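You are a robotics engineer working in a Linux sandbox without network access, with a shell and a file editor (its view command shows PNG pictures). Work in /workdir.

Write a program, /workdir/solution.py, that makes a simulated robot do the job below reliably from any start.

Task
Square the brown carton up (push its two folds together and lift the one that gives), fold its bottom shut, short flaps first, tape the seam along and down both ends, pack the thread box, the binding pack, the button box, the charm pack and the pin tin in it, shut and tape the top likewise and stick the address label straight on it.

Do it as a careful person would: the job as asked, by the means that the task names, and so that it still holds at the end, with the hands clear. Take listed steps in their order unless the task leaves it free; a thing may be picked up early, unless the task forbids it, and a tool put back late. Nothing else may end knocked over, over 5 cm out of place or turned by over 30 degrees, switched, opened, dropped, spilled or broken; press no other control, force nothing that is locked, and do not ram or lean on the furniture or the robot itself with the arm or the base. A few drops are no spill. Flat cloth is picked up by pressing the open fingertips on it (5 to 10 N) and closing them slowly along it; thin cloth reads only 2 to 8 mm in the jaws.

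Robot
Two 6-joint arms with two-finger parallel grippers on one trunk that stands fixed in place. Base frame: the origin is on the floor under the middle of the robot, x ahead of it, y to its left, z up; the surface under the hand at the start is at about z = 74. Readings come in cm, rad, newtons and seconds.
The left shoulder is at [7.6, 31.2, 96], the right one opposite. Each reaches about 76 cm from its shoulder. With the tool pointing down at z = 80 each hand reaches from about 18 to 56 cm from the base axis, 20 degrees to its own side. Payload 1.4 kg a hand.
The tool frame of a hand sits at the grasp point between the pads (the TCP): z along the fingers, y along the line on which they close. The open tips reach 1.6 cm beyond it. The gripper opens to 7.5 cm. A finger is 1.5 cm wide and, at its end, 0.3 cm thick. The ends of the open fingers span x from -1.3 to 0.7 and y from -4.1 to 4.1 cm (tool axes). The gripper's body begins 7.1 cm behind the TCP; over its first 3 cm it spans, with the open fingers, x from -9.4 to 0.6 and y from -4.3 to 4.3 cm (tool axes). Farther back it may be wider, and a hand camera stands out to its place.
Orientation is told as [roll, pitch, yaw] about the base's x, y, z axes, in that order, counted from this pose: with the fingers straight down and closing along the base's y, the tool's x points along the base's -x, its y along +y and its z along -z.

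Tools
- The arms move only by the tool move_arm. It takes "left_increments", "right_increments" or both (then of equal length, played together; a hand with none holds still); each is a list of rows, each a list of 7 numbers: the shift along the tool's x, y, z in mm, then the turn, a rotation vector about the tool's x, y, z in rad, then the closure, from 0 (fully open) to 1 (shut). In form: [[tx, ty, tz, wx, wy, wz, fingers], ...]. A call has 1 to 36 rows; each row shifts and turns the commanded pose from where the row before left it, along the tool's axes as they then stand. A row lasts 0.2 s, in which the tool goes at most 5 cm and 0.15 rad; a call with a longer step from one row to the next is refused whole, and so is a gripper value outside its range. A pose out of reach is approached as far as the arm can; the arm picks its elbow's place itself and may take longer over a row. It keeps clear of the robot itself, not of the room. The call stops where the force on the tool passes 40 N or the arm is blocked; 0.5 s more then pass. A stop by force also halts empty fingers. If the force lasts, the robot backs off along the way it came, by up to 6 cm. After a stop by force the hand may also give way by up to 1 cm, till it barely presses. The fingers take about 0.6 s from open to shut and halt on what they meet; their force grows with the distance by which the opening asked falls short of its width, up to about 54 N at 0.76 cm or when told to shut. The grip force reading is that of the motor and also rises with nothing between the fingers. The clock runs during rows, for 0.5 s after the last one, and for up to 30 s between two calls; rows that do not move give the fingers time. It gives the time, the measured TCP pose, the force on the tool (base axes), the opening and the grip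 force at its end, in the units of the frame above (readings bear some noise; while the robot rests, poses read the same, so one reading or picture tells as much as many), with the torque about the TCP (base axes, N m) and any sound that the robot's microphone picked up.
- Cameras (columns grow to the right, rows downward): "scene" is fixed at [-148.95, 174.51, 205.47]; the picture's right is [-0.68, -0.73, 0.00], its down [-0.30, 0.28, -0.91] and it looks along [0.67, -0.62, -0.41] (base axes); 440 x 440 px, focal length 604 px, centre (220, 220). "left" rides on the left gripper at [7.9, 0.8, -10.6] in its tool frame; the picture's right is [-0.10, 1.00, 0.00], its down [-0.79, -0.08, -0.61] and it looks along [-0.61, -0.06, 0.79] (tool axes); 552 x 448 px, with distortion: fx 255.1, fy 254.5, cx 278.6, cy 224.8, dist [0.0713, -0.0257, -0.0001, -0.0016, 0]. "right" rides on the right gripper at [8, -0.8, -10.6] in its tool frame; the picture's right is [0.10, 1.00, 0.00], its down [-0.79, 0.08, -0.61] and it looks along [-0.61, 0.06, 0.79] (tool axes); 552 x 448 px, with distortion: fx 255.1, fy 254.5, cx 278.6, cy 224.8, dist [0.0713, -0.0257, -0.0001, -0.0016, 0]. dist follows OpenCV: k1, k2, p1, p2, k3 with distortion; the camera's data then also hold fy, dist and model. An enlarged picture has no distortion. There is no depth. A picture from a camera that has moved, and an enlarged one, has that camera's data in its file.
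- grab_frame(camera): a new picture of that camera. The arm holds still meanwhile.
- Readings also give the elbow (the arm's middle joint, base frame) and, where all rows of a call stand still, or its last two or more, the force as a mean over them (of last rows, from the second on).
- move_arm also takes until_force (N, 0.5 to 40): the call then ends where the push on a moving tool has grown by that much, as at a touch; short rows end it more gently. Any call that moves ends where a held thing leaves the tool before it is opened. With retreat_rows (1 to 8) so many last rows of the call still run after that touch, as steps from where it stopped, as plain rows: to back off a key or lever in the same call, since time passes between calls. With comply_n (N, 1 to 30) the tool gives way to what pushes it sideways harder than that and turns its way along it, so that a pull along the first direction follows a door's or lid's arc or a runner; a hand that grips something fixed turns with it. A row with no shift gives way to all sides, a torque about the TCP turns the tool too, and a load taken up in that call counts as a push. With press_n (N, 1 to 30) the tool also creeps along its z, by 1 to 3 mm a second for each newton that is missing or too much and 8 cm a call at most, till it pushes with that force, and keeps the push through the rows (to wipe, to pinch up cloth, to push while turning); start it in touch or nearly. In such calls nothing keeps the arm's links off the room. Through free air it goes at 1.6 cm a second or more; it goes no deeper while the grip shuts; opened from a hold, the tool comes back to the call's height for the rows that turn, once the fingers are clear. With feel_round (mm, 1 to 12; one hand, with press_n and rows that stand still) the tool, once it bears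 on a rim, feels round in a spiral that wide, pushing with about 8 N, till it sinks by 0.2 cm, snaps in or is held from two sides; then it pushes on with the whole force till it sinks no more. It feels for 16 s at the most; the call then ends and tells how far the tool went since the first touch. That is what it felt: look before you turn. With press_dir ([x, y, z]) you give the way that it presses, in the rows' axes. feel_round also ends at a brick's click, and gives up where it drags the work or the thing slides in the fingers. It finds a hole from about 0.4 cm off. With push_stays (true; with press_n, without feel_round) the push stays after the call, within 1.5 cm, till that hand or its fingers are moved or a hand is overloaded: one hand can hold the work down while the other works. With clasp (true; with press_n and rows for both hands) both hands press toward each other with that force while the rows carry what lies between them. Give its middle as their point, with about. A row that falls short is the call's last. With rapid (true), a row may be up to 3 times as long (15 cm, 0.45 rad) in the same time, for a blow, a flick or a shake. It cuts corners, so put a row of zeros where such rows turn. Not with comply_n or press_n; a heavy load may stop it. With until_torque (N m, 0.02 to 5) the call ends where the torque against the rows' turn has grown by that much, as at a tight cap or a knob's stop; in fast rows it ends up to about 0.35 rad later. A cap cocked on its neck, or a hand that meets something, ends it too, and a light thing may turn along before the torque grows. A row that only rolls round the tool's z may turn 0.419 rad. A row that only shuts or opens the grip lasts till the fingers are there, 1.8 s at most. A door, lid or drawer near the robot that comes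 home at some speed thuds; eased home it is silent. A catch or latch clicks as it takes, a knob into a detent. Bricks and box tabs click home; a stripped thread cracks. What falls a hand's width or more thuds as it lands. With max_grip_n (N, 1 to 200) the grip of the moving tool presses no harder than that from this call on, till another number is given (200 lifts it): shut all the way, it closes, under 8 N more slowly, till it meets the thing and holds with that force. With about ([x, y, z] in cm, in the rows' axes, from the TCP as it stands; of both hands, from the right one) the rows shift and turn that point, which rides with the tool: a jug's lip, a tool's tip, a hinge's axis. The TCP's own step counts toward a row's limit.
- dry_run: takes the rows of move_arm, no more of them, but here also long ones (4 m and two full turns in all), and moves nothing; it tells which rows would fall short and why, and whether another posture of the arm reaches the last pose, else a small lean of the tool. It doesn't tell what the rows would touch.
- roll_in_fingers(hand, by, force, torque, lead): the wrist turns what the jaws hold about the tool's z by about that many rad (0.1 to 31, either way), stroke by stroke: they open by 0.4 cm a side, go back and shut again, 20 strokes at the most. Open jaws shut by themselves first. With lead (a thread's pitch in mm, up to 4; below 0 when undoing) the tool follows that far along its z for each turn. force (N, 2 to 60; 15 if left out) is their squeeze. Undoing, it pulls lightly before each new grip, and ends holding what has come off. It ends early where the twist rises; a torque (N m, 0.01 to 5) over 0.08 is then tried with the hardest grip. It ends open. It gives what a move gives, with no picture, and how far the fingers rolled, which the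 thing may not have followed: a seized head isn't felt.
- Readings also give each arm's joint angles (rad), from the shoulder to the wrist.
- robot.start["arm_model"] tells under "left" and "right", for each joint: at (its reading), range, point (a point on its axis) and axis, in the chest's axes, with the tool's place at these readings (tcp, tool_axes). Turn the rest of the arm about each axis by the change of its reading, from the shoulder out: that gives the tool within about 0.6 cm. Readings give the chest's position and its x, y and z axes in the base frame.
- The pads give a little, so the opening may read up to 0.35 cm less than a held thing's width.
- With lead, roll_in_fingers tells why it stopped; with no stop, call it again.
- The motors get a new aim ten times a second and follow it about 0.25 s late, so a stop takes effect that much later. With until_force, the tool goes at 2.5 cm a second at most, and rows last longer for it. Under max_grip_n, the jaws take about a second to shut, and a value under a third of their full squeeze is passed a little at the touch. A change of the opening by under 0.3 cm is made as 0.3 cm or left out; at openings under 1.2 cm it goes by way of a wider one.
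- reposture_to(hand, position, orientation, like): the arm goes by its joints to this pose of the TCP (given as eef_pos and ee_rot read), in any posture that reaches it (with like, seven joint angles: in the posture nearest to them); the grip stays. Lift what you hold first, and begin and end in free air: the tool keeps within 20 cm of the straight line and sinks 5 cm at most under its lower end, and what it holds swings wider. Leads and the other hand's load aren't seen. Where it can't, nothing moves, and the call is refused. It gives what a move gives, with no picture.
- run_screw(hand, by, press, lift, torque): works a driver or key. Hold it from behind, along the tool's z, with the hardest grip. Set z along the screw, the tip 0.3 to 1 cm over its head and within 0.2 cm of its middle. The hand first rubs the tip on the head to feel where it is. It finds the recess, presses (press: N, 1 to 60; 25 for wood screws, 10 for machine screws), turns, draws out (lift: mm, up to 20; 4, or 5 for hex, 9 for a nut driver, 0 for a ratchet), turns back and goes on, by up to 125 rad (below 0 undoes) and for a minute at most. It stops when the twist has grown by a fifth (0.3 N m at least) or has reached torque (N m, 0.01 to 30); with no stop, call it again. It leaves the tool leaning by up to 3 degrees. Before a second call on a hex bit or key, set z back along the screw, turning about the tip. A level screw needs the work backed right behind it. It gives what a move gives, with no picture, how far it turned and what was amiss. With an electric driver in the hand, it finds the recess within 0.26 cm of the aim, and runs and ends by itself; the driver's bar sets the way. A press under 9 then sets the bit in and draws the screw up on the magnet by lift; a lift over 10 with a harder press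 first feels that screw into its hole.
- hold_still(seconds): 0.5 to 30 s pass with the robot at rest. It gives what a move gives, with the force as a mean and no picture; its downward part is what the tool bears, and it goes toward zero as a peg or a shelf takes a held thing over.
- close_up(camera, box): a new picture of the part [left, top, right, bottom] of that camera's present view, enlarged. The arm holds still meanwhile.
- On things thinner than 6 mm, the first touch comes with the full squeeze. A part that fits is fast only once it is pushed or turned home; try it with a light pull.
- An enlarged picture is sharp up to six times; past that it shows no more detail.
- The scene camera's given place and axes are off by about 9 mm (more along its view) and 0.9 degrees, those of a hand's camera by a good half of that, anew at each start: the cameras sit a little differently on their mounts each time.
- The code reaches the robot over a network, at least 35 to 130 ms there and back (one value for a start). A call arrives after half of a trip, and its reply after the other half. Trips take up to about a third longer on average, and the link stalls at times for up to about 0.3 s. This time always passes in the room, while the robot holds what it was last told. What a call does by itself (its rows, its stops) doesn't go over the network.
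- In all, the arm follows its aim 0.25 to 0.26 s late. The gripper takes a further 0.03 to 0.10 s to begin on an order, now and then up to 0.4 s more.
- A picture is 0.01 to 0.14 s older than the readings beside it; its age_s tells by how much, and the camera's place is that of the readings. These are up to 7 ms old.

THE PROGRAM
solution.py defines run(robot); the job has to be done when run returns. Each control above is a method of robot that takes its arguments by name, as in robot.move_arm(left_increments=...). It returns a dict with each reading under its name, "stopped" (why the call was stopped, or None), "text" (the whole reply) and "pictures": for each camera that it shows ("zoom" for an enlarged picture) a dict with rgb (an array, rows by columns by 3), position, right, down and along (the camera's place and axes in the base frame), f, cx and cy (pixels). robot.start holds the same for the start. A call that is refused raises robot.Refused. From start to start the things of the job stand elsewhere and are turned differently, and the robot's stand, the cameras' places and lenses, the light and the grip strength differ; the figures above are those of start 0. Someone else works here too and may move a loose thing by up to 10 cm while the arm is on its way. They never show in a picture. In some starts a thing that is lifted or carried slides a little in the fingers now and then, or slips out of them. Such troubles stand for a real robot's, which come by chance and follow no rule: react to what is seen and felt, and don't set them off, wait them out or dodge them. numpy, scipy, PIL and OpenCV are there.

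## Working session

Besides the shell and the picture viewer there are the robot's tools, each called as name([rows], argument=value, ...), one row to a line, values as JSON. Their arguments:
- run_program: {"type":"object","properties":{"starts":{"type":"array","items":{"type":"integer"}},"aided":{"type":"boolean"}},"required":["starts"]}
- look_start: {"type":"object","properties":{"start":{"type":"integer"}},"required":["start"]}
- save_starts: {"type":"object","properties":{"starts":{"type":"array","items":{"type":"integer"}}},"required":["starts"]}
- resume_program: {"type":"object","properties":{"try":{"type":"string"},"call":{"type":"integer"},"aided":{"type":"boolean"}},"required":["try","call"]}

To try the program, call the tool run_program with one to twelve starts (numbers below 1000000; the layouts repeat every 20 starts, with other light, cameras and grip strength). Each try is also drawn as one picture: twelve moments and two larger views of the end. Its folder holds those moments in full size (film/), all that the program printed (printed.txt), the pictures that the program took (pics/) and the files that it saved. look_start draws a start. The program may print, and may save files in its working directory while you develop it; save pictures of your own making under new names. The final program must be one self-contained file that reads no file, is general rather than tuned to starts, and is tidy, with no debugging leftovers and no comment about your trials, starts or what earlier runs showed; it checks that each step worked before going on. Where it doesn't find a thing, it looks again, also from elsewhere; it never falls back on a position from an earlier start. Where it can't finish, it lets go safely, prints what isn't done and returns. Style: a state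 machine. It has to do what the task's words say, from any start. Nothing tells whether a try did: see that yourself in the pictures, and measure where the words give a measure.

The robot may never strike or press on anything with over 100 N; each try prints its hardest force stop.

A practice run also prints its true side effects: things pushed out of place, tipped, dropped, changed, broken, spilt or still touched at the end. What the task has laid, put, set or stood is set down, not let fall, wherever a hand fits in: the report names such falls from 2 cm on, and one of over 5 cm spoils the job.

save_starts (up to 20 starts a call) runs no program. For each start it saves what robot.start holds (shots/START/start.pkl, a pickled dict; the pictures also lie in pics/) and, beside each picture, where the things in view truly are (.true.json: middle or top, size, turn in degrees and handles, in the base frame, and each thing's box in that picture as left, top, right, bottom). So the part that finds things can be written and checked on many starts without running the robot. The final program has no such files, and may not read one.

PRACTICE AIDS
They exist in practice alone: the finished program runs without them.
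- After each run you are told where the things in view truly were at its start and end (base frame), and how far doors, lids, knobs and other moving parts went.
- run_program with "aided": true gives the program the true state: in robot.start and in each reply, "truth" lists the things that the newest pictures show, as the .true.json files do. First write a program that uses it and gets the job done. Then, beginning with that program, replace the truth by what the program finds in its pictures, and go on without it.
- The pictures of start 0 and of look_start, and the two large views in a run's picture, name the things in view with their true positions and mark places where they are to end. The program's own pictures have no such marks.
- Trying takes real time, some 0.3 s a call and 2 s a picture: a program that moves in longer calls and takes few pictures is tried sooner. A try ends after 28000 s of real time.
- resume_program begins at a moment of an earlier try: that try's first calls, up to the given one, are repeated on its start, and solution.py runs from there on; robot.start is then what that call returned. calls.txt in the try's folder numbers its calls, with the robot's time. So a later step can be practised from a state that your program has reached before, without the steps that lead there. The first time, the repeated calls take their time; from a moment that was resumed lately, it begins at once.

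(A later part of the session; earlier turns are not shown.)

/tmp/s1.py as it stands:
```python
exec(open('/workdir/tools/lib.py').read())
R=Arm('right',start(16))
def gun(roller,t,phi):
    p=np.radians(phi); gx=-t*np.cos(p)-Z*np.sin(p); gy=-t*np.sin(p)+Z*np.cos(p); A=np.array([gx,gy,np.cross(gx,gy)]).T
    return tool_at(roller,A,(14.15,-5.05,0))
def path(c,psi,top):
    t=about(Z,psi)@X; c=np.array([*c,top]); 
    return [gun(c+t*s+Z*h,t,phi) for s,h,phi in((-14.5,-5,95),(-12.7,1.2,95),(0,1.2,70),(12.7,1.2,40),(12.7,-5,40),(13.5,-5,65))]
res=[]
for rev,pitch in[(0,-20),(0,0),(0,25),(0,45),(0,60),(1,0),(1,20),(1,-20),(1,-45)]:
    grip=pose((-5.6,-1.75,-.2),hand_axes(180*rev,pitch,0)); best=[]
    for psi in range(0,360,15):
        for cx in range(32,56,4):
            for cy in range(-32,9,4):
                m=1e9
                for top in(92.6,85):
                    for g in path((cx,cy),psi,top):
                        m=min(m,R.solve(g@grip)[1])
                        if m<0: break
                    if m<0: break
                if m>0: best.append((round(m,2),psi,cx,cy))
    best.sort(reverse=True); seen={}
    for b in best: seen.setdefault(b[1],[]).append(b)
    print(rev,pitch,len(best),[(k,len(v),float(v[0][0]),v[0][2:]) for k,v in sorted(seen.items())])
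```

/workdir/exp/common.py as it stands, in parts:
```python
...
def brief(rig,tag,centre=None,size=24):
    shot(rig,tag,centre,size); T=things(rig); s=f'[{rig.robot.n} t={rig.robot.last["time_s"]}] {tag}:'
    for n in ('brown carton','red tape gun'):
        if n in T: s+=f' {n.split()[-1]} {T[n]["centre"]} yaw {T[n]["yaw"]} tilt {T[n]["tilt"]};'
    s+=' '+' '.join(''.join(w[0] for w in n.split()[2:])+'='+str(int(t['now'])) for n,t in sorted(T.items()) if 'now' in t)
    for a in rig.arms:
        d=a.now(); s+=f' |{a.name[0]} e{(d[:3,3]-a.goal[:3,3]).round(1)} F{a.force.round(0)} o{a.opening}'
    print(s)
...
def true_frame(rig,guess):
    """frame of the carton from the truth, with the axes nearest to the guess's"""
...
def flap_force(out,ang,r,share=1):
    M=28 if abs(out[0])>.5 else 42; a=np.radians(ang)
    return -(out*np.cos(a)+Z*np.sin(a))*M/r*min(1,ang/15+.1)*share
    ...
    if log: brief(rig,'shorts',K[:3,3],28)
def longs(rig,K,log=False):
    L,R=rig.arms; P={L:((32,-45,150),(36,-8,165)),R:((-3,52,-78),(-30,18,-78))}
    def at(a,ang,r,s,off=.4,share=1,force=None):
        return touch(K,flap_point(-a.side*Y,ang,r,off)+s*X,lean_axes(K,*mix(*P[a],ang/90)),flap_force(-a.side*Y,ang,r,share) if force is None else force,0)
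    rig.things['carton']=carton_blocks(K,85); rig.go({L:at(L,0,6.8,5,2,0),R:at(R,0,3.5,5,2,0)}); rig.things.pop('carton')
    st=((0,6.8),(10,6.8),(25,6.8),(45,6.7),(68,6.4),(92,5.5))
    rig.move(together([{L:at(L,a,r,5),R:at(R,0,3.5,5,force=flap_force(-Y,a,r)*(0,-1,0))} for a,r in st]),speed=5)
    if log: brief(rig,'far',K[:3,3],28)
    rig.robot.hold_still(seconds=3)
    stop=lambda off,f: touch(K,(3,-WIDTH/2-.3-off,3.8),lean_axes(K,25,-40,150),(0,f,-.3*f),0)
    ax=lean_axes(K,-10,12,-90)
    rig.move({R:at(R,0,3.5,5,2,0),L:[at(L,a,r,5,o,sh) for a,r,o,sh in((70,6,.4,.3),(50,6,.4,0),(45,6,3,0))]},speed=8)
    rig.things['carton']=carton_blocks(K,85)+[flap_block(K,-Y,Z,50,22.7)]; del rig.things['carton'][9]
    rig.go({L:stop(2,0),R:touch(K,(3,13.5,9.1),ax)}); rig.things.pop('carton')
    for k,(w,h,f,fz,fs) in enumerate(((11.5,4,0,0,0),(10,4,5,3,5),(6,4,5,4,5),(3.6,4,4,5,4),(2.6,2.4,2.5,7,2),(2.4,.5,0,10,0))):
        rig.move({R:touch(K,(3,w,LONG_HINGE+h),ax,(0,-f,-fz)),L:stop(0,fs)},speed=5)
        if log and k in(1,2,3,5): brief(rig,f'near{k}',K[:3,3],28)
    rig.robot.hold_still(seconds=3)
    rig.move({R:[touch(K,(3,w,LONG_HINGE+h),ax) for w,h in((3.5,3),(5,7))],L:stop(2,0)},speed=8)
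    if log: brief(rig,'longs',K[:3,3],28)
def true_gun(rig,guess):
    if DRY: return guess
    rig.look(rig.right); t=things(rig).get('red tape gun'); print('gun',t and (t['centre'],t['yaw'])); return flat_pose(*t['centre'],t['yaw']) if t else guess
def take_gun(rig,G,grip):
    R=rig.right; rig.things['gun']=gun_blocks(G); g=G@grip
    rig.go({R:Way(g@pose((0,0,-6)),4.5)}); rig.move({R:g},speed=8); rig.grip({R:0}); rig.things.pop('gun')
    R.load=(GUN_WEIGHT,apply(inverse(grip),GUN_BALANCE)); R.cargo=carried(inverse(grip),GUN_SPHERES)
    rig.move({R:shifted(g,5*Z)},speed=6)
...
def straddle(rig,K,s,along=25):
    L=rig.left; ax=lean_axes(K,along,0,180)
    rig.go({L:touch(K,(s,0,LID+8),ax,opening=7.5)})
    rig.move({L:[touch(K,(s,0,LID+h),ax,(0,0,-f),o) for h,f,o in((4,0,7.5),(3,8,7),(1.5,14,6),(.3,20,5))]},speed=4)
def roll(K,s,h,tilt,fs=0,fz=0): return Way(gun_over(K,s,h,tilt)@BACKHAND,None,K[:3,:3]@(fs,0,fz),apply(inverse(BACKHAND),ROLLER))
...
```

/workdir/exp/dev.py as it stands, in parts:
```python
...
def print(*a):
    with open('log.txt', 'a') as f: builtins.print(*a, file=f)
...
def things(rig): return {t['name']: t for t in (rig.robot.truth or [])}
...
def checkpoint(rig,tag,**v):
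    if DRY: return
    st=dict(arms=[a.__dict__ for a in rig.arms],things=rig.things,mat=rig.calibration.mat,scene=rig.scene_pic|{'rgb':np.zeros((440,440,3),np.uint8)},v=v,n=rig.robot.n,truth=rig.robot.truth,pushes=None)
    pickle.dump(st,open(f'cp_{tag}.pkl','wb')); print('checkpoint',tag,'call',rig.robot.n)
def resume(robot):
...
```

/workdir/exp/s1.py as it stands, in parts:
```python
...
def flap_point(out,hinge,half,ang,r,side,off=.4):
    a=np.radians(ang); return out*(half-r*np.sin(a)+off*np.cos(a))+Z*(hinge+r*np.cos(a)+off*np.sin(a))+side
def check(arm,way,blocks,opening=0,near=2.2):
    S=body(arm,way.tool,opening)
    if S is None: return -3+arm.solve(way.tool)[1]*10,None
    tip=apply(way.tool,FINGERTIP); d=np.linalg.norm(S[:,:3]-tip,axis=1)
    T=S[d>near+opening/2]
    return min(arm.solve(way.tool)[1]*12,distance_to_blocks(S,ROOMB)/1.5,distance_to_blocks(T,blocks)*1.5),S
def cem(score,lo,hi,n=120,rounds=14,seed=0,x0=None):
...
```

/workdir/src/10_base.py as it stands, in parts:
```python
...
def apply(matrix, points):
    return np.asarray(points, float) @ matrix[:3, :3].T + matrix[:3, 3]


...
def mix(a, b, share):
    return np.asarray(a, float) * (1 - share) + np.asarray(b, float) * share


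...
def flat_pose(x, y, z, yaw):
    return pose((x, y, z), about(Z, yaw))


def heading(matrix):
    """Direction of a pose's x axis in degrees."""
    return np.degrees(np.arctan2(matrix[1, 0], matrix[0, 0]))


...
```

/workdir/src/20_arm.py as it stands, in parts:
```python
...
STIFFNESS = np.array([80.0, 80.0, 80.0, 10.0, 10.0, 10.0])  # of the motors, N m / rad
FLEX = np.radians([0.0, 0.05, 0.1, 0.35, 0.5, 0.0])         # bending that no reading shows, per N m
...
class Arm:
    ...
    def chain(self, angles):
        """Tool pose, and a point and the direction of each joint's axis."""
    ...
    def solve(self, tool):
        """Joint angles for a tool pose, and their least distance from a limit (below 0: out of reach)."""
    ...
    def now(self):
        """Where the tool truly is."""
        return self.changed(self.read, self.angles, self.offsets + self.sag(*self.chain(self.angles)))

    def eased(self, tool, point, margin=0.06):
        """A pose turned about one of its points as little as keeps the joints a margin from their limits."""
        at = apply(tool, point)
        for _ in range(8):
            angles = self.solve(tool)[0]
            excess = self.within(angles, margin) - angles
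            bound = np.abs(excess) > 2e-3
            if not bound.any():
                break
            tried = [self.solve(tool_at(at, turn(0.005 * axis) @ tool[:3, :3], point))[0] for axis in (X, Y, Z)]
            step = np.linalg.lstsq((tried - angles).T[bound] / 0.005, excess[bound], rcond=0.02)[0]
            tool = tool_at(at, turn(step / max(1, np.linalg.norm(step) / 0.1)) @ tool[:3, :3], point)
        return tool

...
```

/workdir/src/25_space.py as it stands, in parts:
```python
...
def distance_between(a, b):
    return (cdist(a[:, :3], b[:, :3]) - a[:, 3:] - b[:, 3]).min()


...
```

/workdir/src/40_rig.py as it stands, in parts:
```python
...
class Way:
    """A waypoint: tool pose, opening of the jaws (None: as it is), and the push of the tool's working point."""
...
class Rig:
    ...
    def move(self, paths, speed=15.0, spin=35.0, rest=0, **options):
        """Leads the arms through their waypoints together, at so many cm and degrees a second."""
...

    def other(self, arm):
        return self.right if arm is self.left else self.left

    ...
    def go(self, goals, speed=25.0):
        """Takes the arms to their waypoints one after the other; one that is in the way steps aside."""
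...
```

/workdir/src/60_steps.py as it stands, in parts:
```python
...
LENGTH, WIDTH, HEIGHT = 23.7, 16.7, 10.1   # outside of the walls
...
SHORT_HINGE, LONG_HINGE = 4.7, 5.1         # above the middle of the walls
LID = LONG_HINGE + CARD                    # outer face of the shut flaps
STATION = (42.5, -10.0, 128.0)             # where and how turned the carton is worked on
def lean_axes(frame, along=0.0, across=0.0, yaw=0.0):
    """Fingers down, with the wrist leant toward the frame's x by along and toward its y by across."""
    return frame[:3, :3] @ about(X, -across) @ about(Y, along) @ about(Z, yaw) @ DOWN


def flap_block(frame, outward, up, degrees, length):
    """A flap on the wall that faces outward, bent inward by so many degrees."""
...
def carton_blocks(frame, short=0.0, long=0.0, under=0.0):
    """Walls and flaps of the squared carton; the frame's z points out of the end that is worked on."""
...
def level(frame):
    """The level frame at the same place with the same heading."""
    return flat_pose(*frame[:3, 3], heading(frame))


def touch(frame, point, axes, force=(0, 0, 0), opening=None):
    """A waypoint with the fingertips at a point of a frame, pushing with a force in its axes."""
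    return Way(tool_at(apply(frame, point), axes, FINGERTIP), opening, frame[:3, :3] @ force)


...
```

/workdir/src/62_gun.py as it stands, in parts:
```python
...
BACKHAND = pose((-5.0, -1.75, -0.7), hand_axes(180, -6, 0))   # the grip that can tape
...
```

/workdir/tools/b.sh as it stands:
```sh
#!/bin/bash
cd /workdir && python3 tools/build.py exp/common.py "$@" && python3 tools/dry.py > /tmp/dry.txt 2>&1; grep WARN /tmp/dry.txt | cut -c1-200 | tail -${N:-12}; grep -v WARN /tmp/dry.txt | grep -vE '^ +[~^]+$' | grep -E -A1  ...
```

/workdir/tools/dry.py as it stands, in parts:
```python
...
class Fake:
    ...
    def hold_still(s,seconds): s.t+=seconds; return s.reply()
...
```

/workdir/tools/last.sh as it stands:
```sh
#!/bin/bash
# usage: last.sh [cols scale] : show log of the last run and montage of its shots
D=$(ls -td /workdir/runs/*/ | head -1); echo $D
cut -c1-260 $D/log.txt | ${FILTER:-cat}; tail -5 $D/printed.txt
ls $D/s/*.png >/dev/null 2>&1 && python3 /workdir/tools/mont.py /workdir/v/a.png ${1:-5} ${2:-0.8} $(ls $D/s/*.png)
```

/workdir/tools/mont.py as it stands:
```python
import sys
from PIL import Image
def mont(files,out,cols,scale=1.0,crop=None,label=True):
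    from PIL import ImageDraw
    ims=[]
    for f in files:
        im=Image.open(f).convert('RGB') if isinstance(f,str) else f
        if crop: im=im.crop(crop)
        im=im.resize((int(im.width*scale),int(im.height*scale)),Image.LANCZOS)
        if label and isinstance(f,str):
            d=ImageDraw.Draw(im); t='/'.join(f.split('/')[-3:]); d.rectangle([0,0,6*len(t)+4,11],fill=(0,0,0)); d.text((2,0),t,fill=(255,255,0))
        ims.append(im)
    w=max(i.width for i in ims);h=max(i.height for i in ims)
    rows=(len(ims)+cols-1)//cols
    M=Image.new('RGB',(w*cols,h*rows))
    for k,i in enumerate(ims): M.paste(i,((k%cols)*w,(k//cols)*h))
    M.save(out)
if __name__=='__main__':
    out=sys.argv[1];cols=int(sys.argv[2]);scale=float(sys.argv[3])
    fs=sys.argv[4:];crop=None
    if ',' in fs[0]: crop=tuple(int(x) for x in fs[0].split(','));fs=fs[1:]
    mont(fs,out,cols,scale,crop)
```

```bash
cd /workdir && cat tools/clear.py | head -30; cat tools/lib.py | head -30; cat tools/dry.py | head -70; cat tools/build.py
```

```text
exec(open('/workdir/tools/lib.py').read())
_S=start(16); L,R=Arm('left',_S),Arm('right',_S)
def seg(a,b,r,n): return np.c_[np.linspace(a,b,n),np.full(n,r)]
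def hand_spheres(side,opening,tips=False):
    S=[]
    for sg in(-1,1):
        o=opening/2
        for f in ([0.0,0.15] if tips else [])+[0.3,0.5,0.75,1.0]:
            z=1.6-8.7*f; th=0.3+1.6*f
            for x in np.linspace(0.6,-1.3-7.0*f,2+int(3*f)): S.append((x-np.sign(x)*.15,sg*(o+th-.3),z,.3))
    for x in(-8,-4.4,-.8):
        for y in(-3,0,3): S.append((x,y,-8.5,1.45))
    S=np.array(S)
    return np.vstack([S,seg((-4.4,0,-12),(-4.4,0,-17),3.3,3),seg((-1,0,-13),(8,.8*side,-10.6),.6,4),[(8,.8*side,-10.6,1.8)]])
def spheres(arm,tool,opening=0,tips=False):
    q,m=arm.solve(tool); _,P,A=arm.chain(q); H=hand_spheres(arm.side,opening,tips); H=np.c_[apply(tool,H[:,:3]),H[:,3]]
    yaw=apply(tool,-WRIST_TO_TCP); dip=q[1]+q[2]+q[3]; az=-arm.side*q[0]; e=np.array([np.cos(az),np.sin(az),0]); d=e*np.sin(dip)+Z*np.cos(dip); n=-e*np.cos(dip)+Z*np.sin(dip)
    sh=arm.base+2*e; el=sh+UPPER_ARM*(e*np.sin(q[1])+Z*np.cos(q[1])); wp=yaw-WRIST*d
    return np.vstack([H,seg(yaw+4*n,yaw+6.5*n,3.2,2),seg(wp,wp+4*n+3*d,3.4,2),seg(el,wp,3.6,8),seg(sh,el,4,7)]),m
GUN=np.vstack([seg((-14.3,-1.75,.7),(-3,-1.75,.7),1.2,7),seg((-14.3,-1.75,-.7),(-3,-1.75,-.7),1.2,7)]+[[(3.6+4.4*np.cos(a),.9+4.4*np.sin(a),z,1) for a in np.arange(0,6.28,.5)] for z in(-1.9,1.9)]+[seg((-4,-2.7,-2.6),(11,-4.6,-2.6),.4,8),seg((14.15,-5.05,-1.7),(14.15,-5.05,1.7),1.2,3),seg((13,-2.6,-2.5),(13,-2.6,2.5),.05,3)])
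def gun_spheres(g): return np.c_[apply(g,GUN[:,:3]),GUN[:,3]]
def box(c,size,A=np.eye(3)): return (pose(c,A),np.array(size)/2)
def flap(K,out,up,angle,hinge_h,half,length):
    a=np.radians(angle); d=up*np.cos(a)-out*np.sin(a); h=out*half+up*hinge_h; t=np.cross(out,up)
    return (K@pose(h+4*d,np.array([d,t,np.cross(d,t)]).T),np.array([4,length/2,.175]))
def carton(K,short=(0,0),long=(0,0),under=0):
    B=[(K@pose(s*11.675*X),np.array([.175,8.35,5.05])) for s in(-1,1)]+[(K@pose(s*8.175*Y),np.array([11.85,.175,5.05])) for s in(-1,1)]
    B+=[flap(K,s*X,Z,a,4.7,11.675,15.6) for s,a in zip((-1,1),short) if a is not None]+[flap(K,s*Y,Z,a,5.1,8.175,22.8) for s,a in zip((-1,1),long) if a is not None]
    return B+[flap(K,s*X,-Z,under,4.7,11.675,15.6) for s in(-1,1)]+[flap(K,s*Y,-Z,under,5.1,8.175,22.8) for s in(-1,1)]
ROOM={'table':box((63,0,64),(80,200,20)),'plate':box((2,0,87.5),(26,76,9)),'pole':box((0,0,130),(10,10,80)),'feeder':box((62.5,-31,77.75),(14,14,7.5)),'board':box((76,0,90),(20,44,32)),'items':box((47,20.5,75.9),(24,24,3.8))}
import glob,pickle,sys,os,time,json
for _f in sorted(glob.glob('/workdir/src/*.py')): exec(compile(open(_f).read(),_f,'exec'))
np.set_printoptions(precision=2,suppress=True,linewidth=220)
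def start(s): return pickle.load(open(f'/workdir/shots/{s}/start.pkl','rb'))
def loadview(f):
    v=View.__new__(View); v.__dict__.update(pickle.load(open(f,'rb'))); return v
def ortho(v,x0,x1,y0,y1,z,res=30,grid=1):
    xs=np.arange(x0,x1,1/res); ys=np.arange(y1,y0,-1/res); P=np.stack([*np.meshgrid(xs,ys),np.full((len(ys),len(xs)),z)],-1)
    uv=v.project(P).astype(np.float32); im=cv2.remap(v.rgb,uv[...,0],uv[...,1],cv2.INTER_CUBIC)[...,::-1].copy()
    for x in np.arange(np.ceil(x0),x1,grid):
        cv2.putText(im,'%g'%x,(int((x-x0)*res)-8,12),0,.35,(0,255,255))
        for y in np.arange(np.ceil(y0),y1,grid): cv2.circle(im,(int(round((x-x0)*res)),int(round((y1-y)*res))),1,(0,255,255),-1)
    for y in np.arange(np.ceil(y0),y1,grid): cv2.putText(im,'%g'%y,(0,int((y1-y)*res)+4),0,.35,(0,255,255))
    return im
def lastrun(): return max(glob.glob('/workdir/runs/*/'),key=os.path.getmtime)
def probe(arm,tool,op=0,blocks=()):
    q,m=arm.solve(tool); S=body(arm,tool,op)
    return f'{arm.name[0]} q{q} m{m:.2f}'+('' if S is None else f' furn {distance_to_blocks(S,FURNITURE):.1f}'+''.join(f' {distance_to_blocks(S,b):.1f}' for b in blocks))
"""kinematics-only run of solution.py"""
import pickle,sys,os,numpy as np
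os.makedirs('/tmp/dry',exist_ok=True); os.chdir('/tmp/dry')
if os.path.exists('log.txt'): os.remove('log.txt')
G={'DRY':True}; exec(compile(open('/workdir/solution.py').read(),'solution.py','exec'),G); G['DRY']=True
from scipy.spatial.transform import Rotation
class Fake:
    class Refused(Exception): pass
    def __init__(s):
        s.start=pickle.load(open('/workdir/shots/16/start.pkl','rb')); s.arms={n:G['Arm'](n,s.start) for n in('left','right')}
        s.cmd={n:a.read for n,a in s.arms.items()}; s.op={n:7.5 for n in s.arms}; s.t=0; s.worst={}
    def reply(s):
        r={'text':'','stopped':None,'time_s':round(s.t,1),'pictures':{}}
        for n,a in s.arms.items():
            q,m=a.solve(s.cmd[n]); r[n+'_joint angles']=np.insert(q,2,0); r[n+'_eef_pos']=s.cmd[n][:3,3]
            r[n+'_ee_rot']=Rotation.from_matrix(s.cmd[n][:3,:3]@G['DOWN']).as_euler('xyz'); r[n+'_opening']=s.op[n]; r[n+'_wrist_force']=[0,0,0]; r[n+'_grasp_force']=0; r[n+'_torque']=[0,0,0]
        return r
    def move_arm(s,**k):
        for n in s.arms:
            for row in k.get(n+'_increments',[]):
                s.cmd[n]=s.cmd[n]@G['pose'](np.array(row[:3])/10,G['turn'](row[3:6])); s.op[n]=7.5*(1-row[6])
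        s.t+=0.5+0.2*max(len(k.get(n+'_increments',[])) for n in s.arms); return s.reply()
    def hold_still(s,seconds): s.t+=seconds; return s.reply()
rows0=G['Rig'].rows; SEEN={}
def rows(self,arm,ways,counts):
    r=rows0(self,arm,ways,counts); SEEN[arm.name]=r[1]; return r
G['Rig'].rows=rows; move0=G['Rig'].move
def move(self,paths,*a,**k):
    SEEN.clear(); before={x.name:(None,x.goal,None,x.closure) for x in self.arms}; r=move0(self,paths,*a,**k); n=max(len(v) for v in SEEN.values()); w={}
    room={**{k:v for k,v in self.things.items() if k!='carton'},'plate':G['FURNITURE'][1:3],'board':G['FURNITURE'][3:]}
    for i in range(n):
        S={}
        for x in self.arms:
            st=SEEN[x.name][i] if x.name in SEEN else before[x.name]; E=x.eased(st[1],x.point); S[x.name]=G['body'](x,E,7.5*(1-st[3])); m=(6-np.degrees(G['gap'](E,st[1])[1]))/10
            if x.name in SEEN:
                w[x.name+' eased6']=min(w.get(x.name+' eased6',9),m*10)
                if S[x.name] is not None:
                    for key,b in room.items(): w[x.name+' '+key]=min(w.get(x.name+' '+key,9),G['distance_to_blocks'](S[x.name],b))
                    if 'carton' in self.things:
                        T=S[x.name]; T=T[np.linalg.norm(T[:,:3]-st[1][:3,3],axis=1)>5.5]; w[x.name+' carton']=min(w.get(x.name+' carton',9),G['distance_to_blocks'](T,self.things['carton'])+.4)
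        if all(v is not None for v in S.values()): w['arms']=min(w.get('arms',9),G['distance_between'](S['left'],S['right'])-.5)
    bad={k:round(float(v),1) for k,v in w.items() if v<0.6}
    if bad:
        import traceback; print('WARN',[(f.name,f.lineno) for f in traceback.extract_stack()[:-1] if f.filename=='solution.py'][-2:],bad)
    return r
G['Rig'].move=move
f=Fake(); G['run'](f); print('dry ok, t=%.0f'%f.t)
import sys,glob
parts=[open(f).read() for f in sorted(glob.glob('/workdir/src/*.py'))]
extra=sys.argv[1:]
if extra: parts+=[open('/workdir/exp/dev.py').read()]+[open(f).read() for f in extra]
src=''.join(parts).rstrip()+'\n'
compile(src,'solution.py','exec')
open('/workdir/solution.py','w').write(src)

import os,base64,zlib
if os.environ.get('CP'):
    run,tag=os.environ['CP'].split(':'); f=glob.glob(f'/workdir/runs/{run}*/cp_{tag}.pkl')[0]
    open('/workdir/solution.py','a').write('\nSTATE=%r\n'%base64.b64encode(zlib.compress(open(f,'rb').read())))
```

```bash
cd /workdir && cat > exp/s9.py <<'E'
exec(open('/workdir/exp/s1.py').read())
def fp(out,ang,r,off=.4): return flap_point(out,5.1,8.175,ang,r,0,off)
def blocks(K,near,far,under):
    b=carton_blocks(K,88,0,under); b[3]=flap_block(K,-Y,Z,far,22.7); b[9]=flap_block(K,Y,Z,near,22.7); return b
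def cam(way,arm):
    c=apply(way.tool,(8,.8*arm.side,-10.6)); return max(c[0]-22,c[2]-90)/2
Ks=[(flat_pose(*STATION[:2],87.1,STATION[2]),0),(flat_pose(*STATION[:2],79.5,STATION[2]),90)]
def score(p,show=False):
    out=[]
    for K,u in Ks:
        wl=touch(K,(p[7],-8.65,4.2),lean_axes(K,*p[8:11])); cl,SL=check(L,wl,blocks(K,0,52,u)); out.append(cl)
        for a,r in((0,6.8),(45,6.7),(92,5.8)):
            w=touch(K,fp(Y,a,r)+p[6]*X,lean_axes(K,*mix(p[:3],p[3:6],a/92))); c,S=check(R,w,blocks(K,a,52,u)); out+=[c,cam(w,R)]
            if S is not None and SL is not None: out.append((distance_between(S,SL))/2)
    if show: print(np.round(out,1))
    return min(min(out),1.3)-.004*(np.hypot(p[0],p[1]-25)+np.hypot(p[3],p[4]-5))-.04*abs(p[6]-p[7])-.02*abs(p[6])
for seed in range(3):
    v,p=cem(score,[-40,-5,-200,-40,-20,-200,-5,-5,-10,-60,90],[40,55,0,40,30,0,5,5,50,-10,270],n=100,rounds=18,seed=seed); print(round(v,2),p); score(p,True)
E
time python3 exp/s9.py
```

```text
1.28 [  -0.2   25.2 -161.9   -1.6    9.3  -16.8   -0.1    0.    40.7  -33.   133.7]
[ 1.4  2.   9.3  7.9  3.7  8.2  3.1  3.5 10.6  2.   1.4  2.   5.5  7.9  3.7  4.5  3.1  3.5 10.6  2. ]
1.24 [  14.1   29.2 -177.8   -0.     5.2  -14.6    0.1    0.2   45.   -44.9  110.5]
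[ 2.   1.7  8.5  8.2  3.7  8.1  3.8  3.5 10.9  1.7  2.   1.7  4.7  8.2  3.7  4.3  3.8  3.5 10.9  1.7]
1.29 [   0.    26.  -130.     0.4    5.  -175.9   -0.1   -0.1   38.4  -51.3  175.3]
[1.5 2.4 8.5 9.7 2.9 8.9 7.3 3.7 7.2 5.8 1.5 2.4 4.7 9.7 2.9 5.1 7.3 3.7 5.8 5.8]
real	0m28.029s
user	0m27.865s
sys	0m0.080s
```

```bash
cd /workdir && cat >> exp/s9.py <<'E'
E
cat > exp/s10.py <<'E'
exec(open('/workdir/exp/s9.py').read().split('for seed')[0])
for yaw in(-170,-150,-130,-20,0):
    print(yaw,end=' '); score(np.array([0,26,yaw,0,5,yaw,0,0,40,-40,150]),True)
def score1(p,show=False):
    out=[]
    for K,u in Ks:
        wl=touch(K,fp(Y,0,3.5)+p[6]*X,lean_axes(K,*p[7:10])); cl,SL=check(R,wl,blocks(K,0,0,u)); out+=[cl,cam(wl,R)]
        for a,r in((0,6.8),(45,6.7),(92,5.8)):
            w=touch(K,fp(-Y,a,r)+p[6]*X,lean_axes(K,*mix(p[:3],p[3:6],a/92))); c,S=check(L,w,blocks(K,0,a,u)); out+=[c]
            if S is not None and SL is not None: out.append((distance_between(S,SL))/2)
    if show: print(np.round(out,1))
    return min(min(out),1.3)-.004*(np.hypot(p[0],p[1]+25)+np.hypot(p[3],p[4]+5))-.03*abs(p[6])-.002*abs(p[2]-p[5])-.002*abs(p[9]+160)
for seed in range(3):
    v,p=cem(score1,[-10,-55,90,-10,-30,90,-5,-30,10,-200],[50,0,270,50,20,270,5,30,55,-100],n=100,rounds=18,seed=seed); print(round(v,2),p); score1(p,True)
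score1(np.array([32,-45,150,36,-8,165,0,0,35,-160]),True)
E
time python3 exp/s10.py
```

```text
-170 [1.4 2.  9.5 9.3 2.8 9.2 6.1 3.7 7.2 4.2 1.4 2.  5.7 9.3 2.8 5.4 6.1 3.7 5.6 4.2]
-150 [1.4 2.  8.9 8.9 2.8 8.8 5.7 2.  7.1 3.8 1.4 2.  5.1 8.9 2.8 5.  5.7 2.  4.9 3.8]
-130 [1.4 2.4 8.5 8.1 3.  8.6 4.6 0.6 7.  2.6 1.4 2.4 4.7 8.1 3.  4.8 4.6 0.6 4.7 2.6]
-20 [ 1.4  2.   9.5  8.7  2.8  9.2  5.2  3.  10.6  2.7  1.4  2.   6.5  8.7  2.8  9.2  5.2  3.  10.6  2.7]
0 [ 1.4  2.  10.2  9.2  3.  10.3  6.   3.7 11.8  3.2  1.4  2.   7.6  9.2  3.  10.3  6.   3.7 11.8  3.2]
1.01 [  35.9  -33.    90.1   22.4   -5.7   90.    -0.1    6.7   42.7 -186.6]
[1.8 7.  2.3 8.5 3.1 5.4 3.1 2.9 1.8 3.2 2.3 8.5 3.1 5.4 3.1 2.9]
1.08 [  27.9  -28.4   92.8   16.5  -10.8   91.3    0.6  -11.4   54.6 -167.9]
[1.4 5.7 1.5 8.6 2.9 5.9 3.1 3.9 1.4 1.9 2.3 8.6 3.4 5.9 3.1 3.9]
1.03 [  35.   -51.7  270.    16.4   -5.   270.     0.4    2.2   48.6 -166.2]
[1.8 5.7 1.6 9.7 2.7 7.  2.1 3.3 1.8 1.9 1.6 9.7 2.7 7.  2.9 3.3]
[  0.3   6.8 -11.6   2.2   6.3   2.3   3.9   0.3   3.    0.6   9.3   2.2   6.3   2.3   3.9]
real	0m24.561s
user	0m24.736s
sys	0m0.024s
```

```bash
cd /workdir && python3 - <<'E'
p='src/20_arm.py'; s=open(p).read()
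s=s.replace('''    def eased(self''','''    def lacking(self):
        """The further push that would bring the working point to its goal."""
        tool, points, axes = self.chain(self.angles)
        levers = np.cross(axes, apply(tool, self.point) - points)
        give = levers.T @ (levers * (1 / STIFFNESS + FLEX)[:, None]) / 100
        return np.linalg.solve(give, self.miss())

    def miss(self):
        return apply(self.goal, self.point) - apply(self.now(), self.point)

    def eased(self''')
open(p,'w').write(s)
p='src/40_rig.py'; s=open(p).read()
s=s.replace('''    def other(self, arm):''','''    def insist(self, steps, most=6.0, within=0.4, tries=2, **options):
        """Leads the arms through steps and pushes harder, by so many newtons at most, where they fall behind."""
        extra = {arm: np.zeros(3) for arm in self.arms}
        for step in steps:
            for _ in range(tries):
                self.move({arm: Way(way.tool, way.opening, way.push + extra[arm], way.point)
                           for arm, way in step.items()}, **options)
                for arm in step:
                    more = extra[arm] + 0.8 * arm.lacking()
                    extra[arm] = more / max(1, np.linalg.norm(more) / most)
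                if max(np.linalg.norm(arm.miss()) for arm in step) < within:
                    break

    def other(self, arm):''')
open(p,'w').write(s)
p='exp/common.py'; s=open(p).read()
a=s.index('def longs'); b=s.index('def true_gun')
s=s[:a]+'''def longs(rig,K,log=False,under=0):
    L,R=rig.arms; P={L:((32,-45,150),(36,-8,165)),R:((0,26,-172),(0,5,-172))}; STOP={L:(40,-40,150),R:(0,40,-172)}
    st=((0,6.8),(8,6.8),(18,6.8),(30,6.8),(45,6.7),(60,6.6),(75,6.3),(91,5.9))
    for mover,stopper,s,h,other in((L,R,5,LONG_HINGE+3.5,0),(R,L,0,4.2,52)):
        out=-mover.side*Y
        def at(ang,r,off=.4,share=1):
            f=flap_force(out,ang,r,share); a=np.radians(ang); f=f-.3*np.linalg.norm(f)*np.cos(a)*(Z*np.cos(a)-out*np.sin(a))
            return touch(K,flap_point(out,ang,r,off)+s*X,lean_axes(K,*mix(*P[mover],ang/90)),f,0)
        def stop(off,f): return touch(K,-out*(WIDTH/2+.25+off)+s*X+h*Z,lean_axes(K,*STOP[stopper]),out*f-.2*f*Z,0)
        b=carton_blocks(K,85,0,under); b[3]=flap_block(K,-Y,Z,other,22.7); rig.things['carton']=b
        rig.go({mover:at(0,6.8,2,0),stopper:stop(2,0)}); rig.things.pop('carton')
        steps=[{mover:at(a,r),stopper:stop(0,-flap_force(out,a,r)@out*.85)} for a,r in st]
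        if log:
            m0=rig.move
            def mv(*a,**k): r=m0(*a,**k); brief(rig,'f%s'%mover.name[0],K[:3,3],28) if rig.robot.n%3==0 else print('     ',[(x.miss().round(1),x.push.round(1)) for x in rig.arms]); return r
            rig.move=mv
        rig.insist(steps,speed=6)
        if log: rig.move=m0
        rig.robot.hold_still(seconds=3)
        rig.move({stopper:stop(2,0),mover:[at(*p) for p in((70,6,.4,.3),(50,6,.4,0),(45,6,3,0))]},speed=8)
        if log: brief(rig,'longs',K[:3,3],28)
'''+s[b:]
open(p,'w').write(s)
E
cat > exp/e16.py <<'E'
def run(robot):
    rig,v=resume(robot); L,R=rig.arms; K,G=v['K'],v['G']
    longs(rig,K,True)
    K=level(true_frame(rig,K)); print(K[:3,3],heading(K)); rig.things['carton']=carton_blocks(K,90,50); take_gun(rig,G,BACKHAND)
    straddle(rig,K,3,28); rig.things['carton']=carton_blocks(K,90,90); brief(rig,'straddle',K[:3,3],28)
    K=level(true_frame(rig,K)); checkpoint(rig,'held',K=K,G=G)
E
CP=034:b tools/b.sh exp/e16.py; grep 'no way' /tmp/dry/log.txt; sed -n 76,79p runs/034_start16/calls.txt | cut -c1-200
```

```text
WARN [('take_gun', 970), ('grip', 699)] {'right gun': -1.1}
dry ok, t=73
76 146.9 s move_arm
77 147.0 s close_up
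78 152.1 s move_arm
79 157.3 s move_arm
```

resume_program(try="034_start16", call=77, aided=true)

```text
start 16: the program ran to its end; ended at 231 s after 63 calls; force stops 0; side effects: kit carton back bottom is still touched; kit carton front bottom is still touched; kit gun is still touched; picture: runs/035_start16/film.png
truly, at the start (base frame, cm): brown carton middle [39.5, -8.5, 74.2], turned -90.0 degrees; thread box middle [56.0, 25.0, 76.1], turned -90.0 degrees; brown carton inside top [35.0, -8.5, 82.3], turned -90.0 degrees; binding pack middle [47.0, 25.0, 75.6], turned -90.0 degrees; button box middle [38.0, 26.0, 75.9], turned -90.0 degrees; charm pack middle [53.0, 14.3, 75.8], turned -90.0 degrees; pin tin middle [41.0, 14.5, 75.7], turned -90.0 degrees; address label middle [59.9, -31.0, 81.5], turned -90.0 degrees; brown carton front bottom flap middle [30.4, -8.5, 74.2], turned to 0.0 degrees (shut 90.0, open 0.0); brown carton left bottom flap middle [30.8, -5.0, 74.8], turned to 0.0 degrees (shut 90.0, open 0.0); brown carton left wall middle [39.5, -5.0, 74.8], turned to 2.0 degrees (shut 90.0, open 0.0); brown carton back bottom flap middle [30.4, -24.5, 75.1], turned to 0.0 degrees (shut 90.0, open 0.0); order board middle [47.0, 20.5, 74.3], turned -90.0 degrees; brown carton back wall middle [39.5, -24.5, 75.1], turned to 178.0 degrees (shut 90.0, open 0.0); brown carton right bottom flap middle [30.8, -28.0, 74.5], turned to -0.0 degrees (shut 90.0, open 0.0); brown carton right wall middle [39.5, -28.0, 74.5], turned to 2.0 degrees (shut 90.0, open 0.0)
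truly, at the end (base frame, cm): brown carton middle [36.3, -15.5, 87.1], turned -51.0 degrees; thread box middle [56.0, 25.0, 76.1], turned -90.0 degrees; brown carton inside top [42.7, -10.4, 91.6], turned -51.0 degrees; binding pack middle [47.0, 25.0, 75.6], turned -90.0 degrees; button box middle [38.0, 26.0, 75.9], turned -90.0 degrees; charm pack middle [53.0, 14.3, 75.8], turned -90.0 degrees; pin tin middle [41.0, 14.5, 75.7], turned -90.0 degrees; address label middle [59.9, -31.0, 81.5], turned -90.0 degrees; brown carton left bottom flap middle [37.9, -4.5, 91.8], turned to 90.0 degrees (shut 90.0, open 0.0); brown carton front bottom flap middle [39.5, -13.0, 92.2], turned to 90.3 degrees (shut 90.0, open 0.0); brown carton back bottom flap middle [46.0, -7.9, 92.2], turned to 90.3 degrees (shut 90.0, open 0.0); red tape gun middle [37.8, -54.4, 81.5], turned 41.0 degrees; brown carton left wall middle [35.4, -1.3, 87.1], turned to 89.4 degrees (shut 90.0, open 0.0); brown carton right bottom flap middle [47.5, -16.4, 91.8], turned to 90.0 degrees (shut 90.0, open 0.0); brown carton back wall middle [49.2, -5.4, 87.1], turned to 90.6 degrees (shut 90.0, open 0.0); brown carton left top flap middle [35.4, -1.3, 78.4], turned to -0.0 degrees (shut 90.0, open 0.0)
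truly, parts that move: brown carton front bottom flap turns from 90 (shut) to 0 (open) degrees: 0 at the start, -1.5 to 90.3 on the way, 90.3 at the end; brown carton left bottom flap turns from 90 (shut) to 0 (open) degrees: 0 at the start, 0 to 146.9 on the way, 90 at the end; brown carton left wall turns from 90 (shut) to 0 (open) degrees: 2 at the start, 2 to 94.6 on the way, 89.4 at the end; brown carton back bottom flap turns from 90 (shut) to 0 (open) degrees: 0 at the start, -3.2 to 90.3 on the way, 90.3 at the end; brown carton back wall turns from 90 (shut) to 0 (open) degrees: 178 at the start, 45 to 178 on the way, 90.6 at the end; brown carton right bottom flap turns from 90 (shut) to 0 (open) degrees: -0 at the start, -0 to 138.4 on the way, 90 at the end; brown carton right wall turns from 90 (shut) to 0 (open) degrees: 2 at the start, 2 to 135 on the way, 89.5 at the end; brown carton right top flap turns from 90 (shut) to 0 (open) degrees: -0 at the start, -0 to -0 on the way, -0 at the end
```

```bash
cd /workdir && tools/last.sh 6 0.6
```

```text
/workdir/runs/035_start16/
      [(array([0.2, 0.1, 0.2]), array([-0.5, -0.4, -0.2])), (array([-0.,  0., -0.]), array([ 0.4,  0.3, -0.1]))]
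[82 t=159.2] fl: carton [35.5, -15.9, 87.1] yaw -48.0 tilt 90; bbf=5 bw=91 fbf=2 ftf=1 lbf=87 ltf=0 lw=88 rbf=82 |l e[-0.4  0.2 -0.4] F[8. 1. 2.] o0.0 |r e[0.1 0.  0.1] F[-4. -3. -1.] o0.0
      [(array([ 0.3, -0. ,  0.5]), array([-2.1, -2.3, -0.7])), (array([-0.1, -0. , -0.1]), array([ 2.3,  2.1, -0.7]))]
[85 t=161.1] fl: carton [35.5, -16.1, 87.1] yaw -49.0 tilt 90; bbf=10 bw=91 fbf=5 ftf=1 lbf=87 ltf=0 lw=88 rbf=82 |l e[ 0.1  0.4 -0.3] F[8. 3. 4.] o0.0 |r e[ 0.3 -0.1  0.1] F[-2. -2.  2.] o0.0
      [(array([-0.1, -0.3,  0.3]), array([-3.1, -3.7, -1.6])), (array([-0.2,  0.1, -0.1]), array([ 2.8,  3.1, -0.7]))]
[88 t=163.1] fl: carton [35.2, -16.3, 87.1] yaw -50.0 tilt 90; bbf=12 bw=91 fbf=6 ftf=2 lbf=87 ltf=0 lw=89 rbf=82 |l e[0.9 0.7 0.1] F[5. 4. 3.] o0.0 |r e[ 0.1 -0.1  0. ] F[-2. -4.  4.] o0.0
      [(array([-0.7, -0.5,  0. ]), array([-3.4, -5. , -2.7])), (array([-0. ,  0.1, -0.1]), array([ 2.2,  3.3, -0.8]))]
[91 t=165.0] fl: carton [34.6, -17.0, 87.1] yaw -52.0 tilt 90; bbf=25 bw=89 fbf=7 ftf=3 lbf=87 ltf=0 lw=90 rbf=83 |l e[0.9 0.2 0.6] F[7. 5. 6.] o0.0 |r e[-0.7 -0.1 -0.5] F[-3. -3.  1.] o0.0
      [(array([-0.5,  0.1, -0.3]), array([-4. , -5.8, -4.7])), (array([0.7, 0.1, 0.5]), array([ 2.7,  3.7, -1.1]))]
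[94 t=167.0] fl: carton [34.6, -17.0, 87.1] yaw -53.0 tilt 90; bbf=62 bw=89 fbf=7 ftf=3 lbf=88 ltf=0 lw=90 rbf=87 |l e[-0.2 -0.5 -0.3] F[6. 3. 5.] o0.0 |r e[-0.6 -0.1 -0.5] F[-4. -4.  1.] o0.0
      [(array([0.1, 0.4, 0.3]), array([-3.7, -3.5, -4.4])), (array([0.4, 0.2, 0.5]), array([ 3.5,  3.5, -0.7]))]
[97 t=168.9] fl: carton [34.8, -16.9, 87.1] yaw -53.0 tilt 90; bbf=73 bw=89 fbf=6 ftf=1 lbf=89 ltf=0 lw=90 rbf=88 |l e[ 0.  -0.3  0.4] F[ 5. -0.  6.] o0.0 |r e[-0.5 -0.2 -0.5] F[-4. -1.  0.] o0.0
      [(array([-0.2,  0.2, -0.2]), array([-2.8, -1.5, -4.6])), (array([0.2, 0.1, 0.2]), array([3.1, 2.8, 0.7]))]
[100 t=171.1] fl: carton [35.3, -16.7, 87.1] yaw -52.0 tilt 90; bbf=90 btf=3 bw=89 fbf=5 lbf=90 ltf=0 lw=90 rbf=90 |l e[ 0.1 -0.2  0.6] F[3. 0. 7.] o0.0 |r e[-0.1  0.1  0. ] F[-2. -2. -1.] o0.0
      [(array([-0.1,  0.2, -0.6]), array([-1.7, -0.6, -6.2])), (array([ 0.1, -0.1, -0. ]), array([2.2, 1.7, 1.1]))]
[104 t=178.1] longs: carton [35.0, -16.7, 87.1] yaw -52.0 tilt 90; bbf=51 bw=89 fbf=1 ftf=1 lbf=88 ltf=0 lw=91 rbf=86 |l e[-0.2 -0.1 -0.1] F[-6.  2. -2.] o0.0 |r e[ 0.2  0.  -0.1] F[ 0. -0. -0.] o0.0
      [(array([0.3, 0.2, 0.3]), array([-0.4, -0.3, -0.1])), (array([-0. , -0. ,  0.2]), array([ 0.5,  0.4, -0.2]))]
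[109 t=189.0] fr: carton [35.6, -16.3, 87.2] yaw -52.0 tilt 90; bbf=51 btf=1 bw=89 fbf=1 lbf=88 lw=91 rbf=86 rw=91 |l e[-0.1 -0.2  0.2] F[-2.  0. -1.] o0.0 |r e[ 0.1  0.  -0.1] F[ 1. -0.  1.] o0.0
      [(array([0.3, 0.1, 0.1]), array([-2.3, -1.3, -0.3])), (array([-0.4, -0.2, -0.2]), array([ 2.4,  1.8, -0.5]))]
[112 t=191.0] fr: carton [35.8, -16.2, 87.4] yaw -52.0 tilt 91; bbf=51 btf=0 bw=89 fbf=7 lbf=88 lw=91 rbf=86 rw=91 |l e[-0.3 -0.1 -0. ] F[3. 0. 1.] o0.0 |r e[0.2 0.1 0.1] F[-1. -2.  2.] o0.0
      [(array([0.4, 0.1, 0.1]), array([-3.1, -2. , -0.5])), (array([0.1, 0.3, 0.1]), array([ 2.8,  2.4, -2.3]))]
[115 t=192.9] fr: carton [36.0, -16.2, 87.2] yaw -51.0 tilt 90; bbf=50 btf=2 bw=89 fbf=13 lbf=87 lw=90 rbf=86 rw=90 |l e[-0.3 -0.  -0.1] F[-3.  4.  0.] o0.0 |r e[-0.1 -0.2 -0.1] F[-5. -3.  3.] o0.0
      [(array([-0.2, -0.3,  0.1]), array([-2. , -1.5, -0.3])), (array([0.8, 0.6, 0.4]), array([ 2.5,  2.8, -3.6]))]
[118 t=194.8] fr: carton [36.4, -15.7, 87.2] yaw -51.0 tilt 90; bbf=50 btf=6 bw=89 fbf=15 lbf=87 lw=90 rbf=86 rw=90 |l e[ 0.2  0.3 -0.1] F[4. 3. 1.] o0.0 |r e[-0.6 -0.4 -0.3] F[-5. -4.  2.] o0.0
      [(array([-0.3, -0.3,  0.1]), array([-1.6, -2.2, -0.3])), (array([0.4, 0.2, 0.1]), array([ 3.1,  3.4, -4. ]))]
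[121 t=196.8] fr: carton [36.5, -15.6, 87.2] yaw -51.0 tilt 90; bbf=50 btf=7 bw=89 fbf=36 lbf=87 lw=90 rbf=86 rw=90 |l e[ 0.3  0.3 -0.1] F[4. 2. 0.] o0.0 |r e[-0.2 -0.1 -0.3] F[-6. -5.  3.] o0.0
      [(array([-0.4, -0.3,  0.2]), array([-1.4, -2.4,  0. ])), (array([ 0.2, -0.1, -0. ]), array([ 2.7,  2.8, -3.9]))]
[124 t=198.8] fr: carton [36.4, -15.5, 87.1] yaw -51.0 tilt 90; bbf=50 btf=3 bw=90 fbf=53 lbf=87 lw=89 rbf=87 rw=89 |l e[ 0.4  0.2 -0.1] F[3. 3. 0.] o0.0 |r e[-0.2  0.  -0.1] F[-4. -2.  4.] o0.0
      [(array([-0.4, -0.2,  0.1]), array([-1.3, -2.1,  0.6])), (array([-0.1, -0.2, -0.1]), array([ 2.2,  1.8, -4.4]))]
[127 t=200.7] fr: carton [36.3, -15.6, 87.1] yaw -51.0 tilt 90; bbf=50 btf=1 bw=90 fbf=69 lbf=88 lw=89 rbf=88 rw=89 |l e[ 0.4  0.1 -0. ] F[-4.  4. -2.] o0.0 |r e[0.1 0.2 0.1] F[-2. -1.  4.] o0.0
      [(array([-0.4, -0.1, -0.1]), array([-1.1, -1.2,  1.2])), (array([-0.4, -0.2, -0. ]), array([ 1.2,  0.5, -5.3]))]
[130 t=202.9] fr: carton [36.0, -15.8, 87.1] yaw -51.0 tilt 90; bbf=50 btf=0 bw=90 fbf=90 lbf=90 lw=89 rbf=90 rw=89 |l e[ 0.1 -0.   0.1] F[-3.  2. -1.] o0.0 |r e[ 0.2  0.1 -0.2] F[-3. -2.  4.] o0.0
[133 t=208.6] longs: carton [36.2, -15.7, 87.1] yaw -51.0 tilt 90; bbf=50 btf=0 bw=90 fbf=51 lbf=87 lw=89 rbf=87 rw=89 |l e[-0.1  0.1  0.1] F[-2.  0.  0.] o0.0 |r e[ 0.1  0.1 -0.3] F[2. 2. 0.] o0.0
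[ 42.55 -10.56  87.06] 129.00000000000003
[140 t=231.0] straddle: carton [36.3, -15.5, 87.1] yaw -51.0 tilt 90; gun [37.8, -54.4, 81.5] yaw 41.0 tilt 0; bbf=90 bw=90 fbf=90 lbf=90 ltf=0 lw=89 rbf=90 |l e[-0.7  0.4 -0.4] F[ 1.  0. 22.] o5.0 |r e[-0.2  0.1 -0.5] F[ 1. -0. -4.] o2.18
checkpoint held call 140
```

View /workdir/v/a.png

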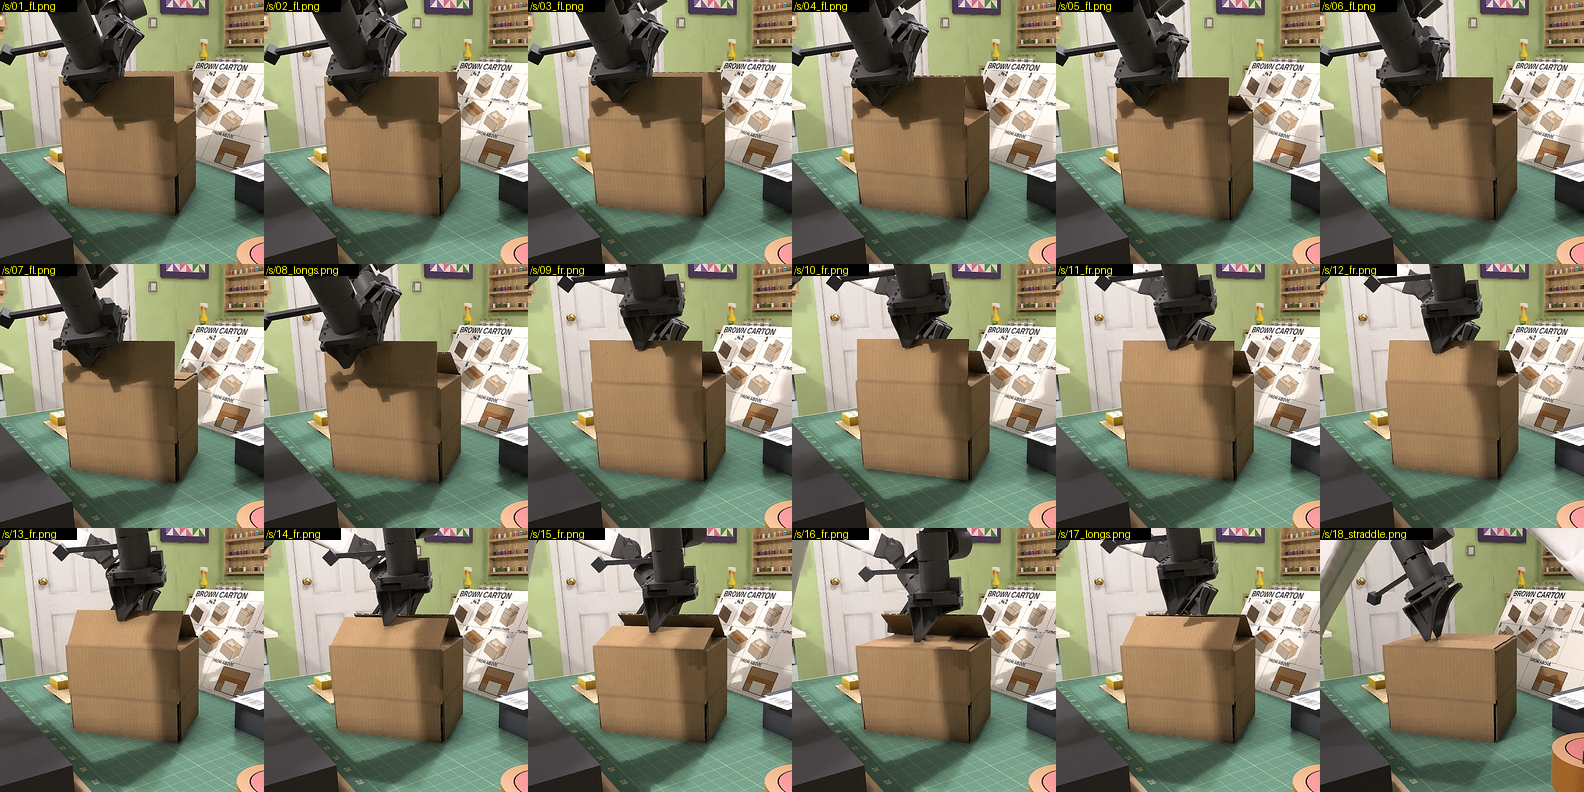

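```bash
cd /workdir; sed -n '76,78p;139,141p' runs/035_start16/calls.txt | cut -c1-100
cat > exp/e17.py <<'E'
def gshot(rig,tag,c,size=12):
    brief(rig,tag,c,size)
def run(robot):
    rig,v=resume(robot); L,R=rig.arms; K,G=v['K'],v['G']
    E=LENGTH/2+1.2; T=LID+1.2; c=apply(K,(-E,0,LID-1))
    rig.go({R:roll(K,-E-2.5,LID-5.5,97)},speed=15); rig.things.pop('carton'); gshot(rig,'before',c); checkpoint(rig,'before',K=K,G=G)
    rig.move({R:[roll(K,-E,LID-5.5,97),roll(K,-E,LID-5.5,97,4)]},speed=3,rest=3); gshot(rig,'4',c)
    rig.move({R:roll(K,-E,LID-5.5,97,8)},speed=3,rest=5); gshot(rig,'8',c)
    rig.move({R:roll(K,-E,LID-1,97,8)},speed=3,rest=2); gshot(rig,'up',c)
    rig.move({R:roll(K,-E-2,LID+1,97,0)},speed=3,rest=2); gshot(rig,'off',c)
    rig.move({R:roll(K,-E-3,LID+5,97,0)},speed=3,rest=2); gshot(rig,'off2',c)
E
CP=035:held tools/b.sh exp/e17.py; grep 'no way' /tmp/dry/log.txt
```

```text
76 146.9 s move_arm
77 147.0 s close_up
78 152.3 s move_arm
139 231.0 s move_arm
140 231.1 s close_up
dry ok, t=26
```

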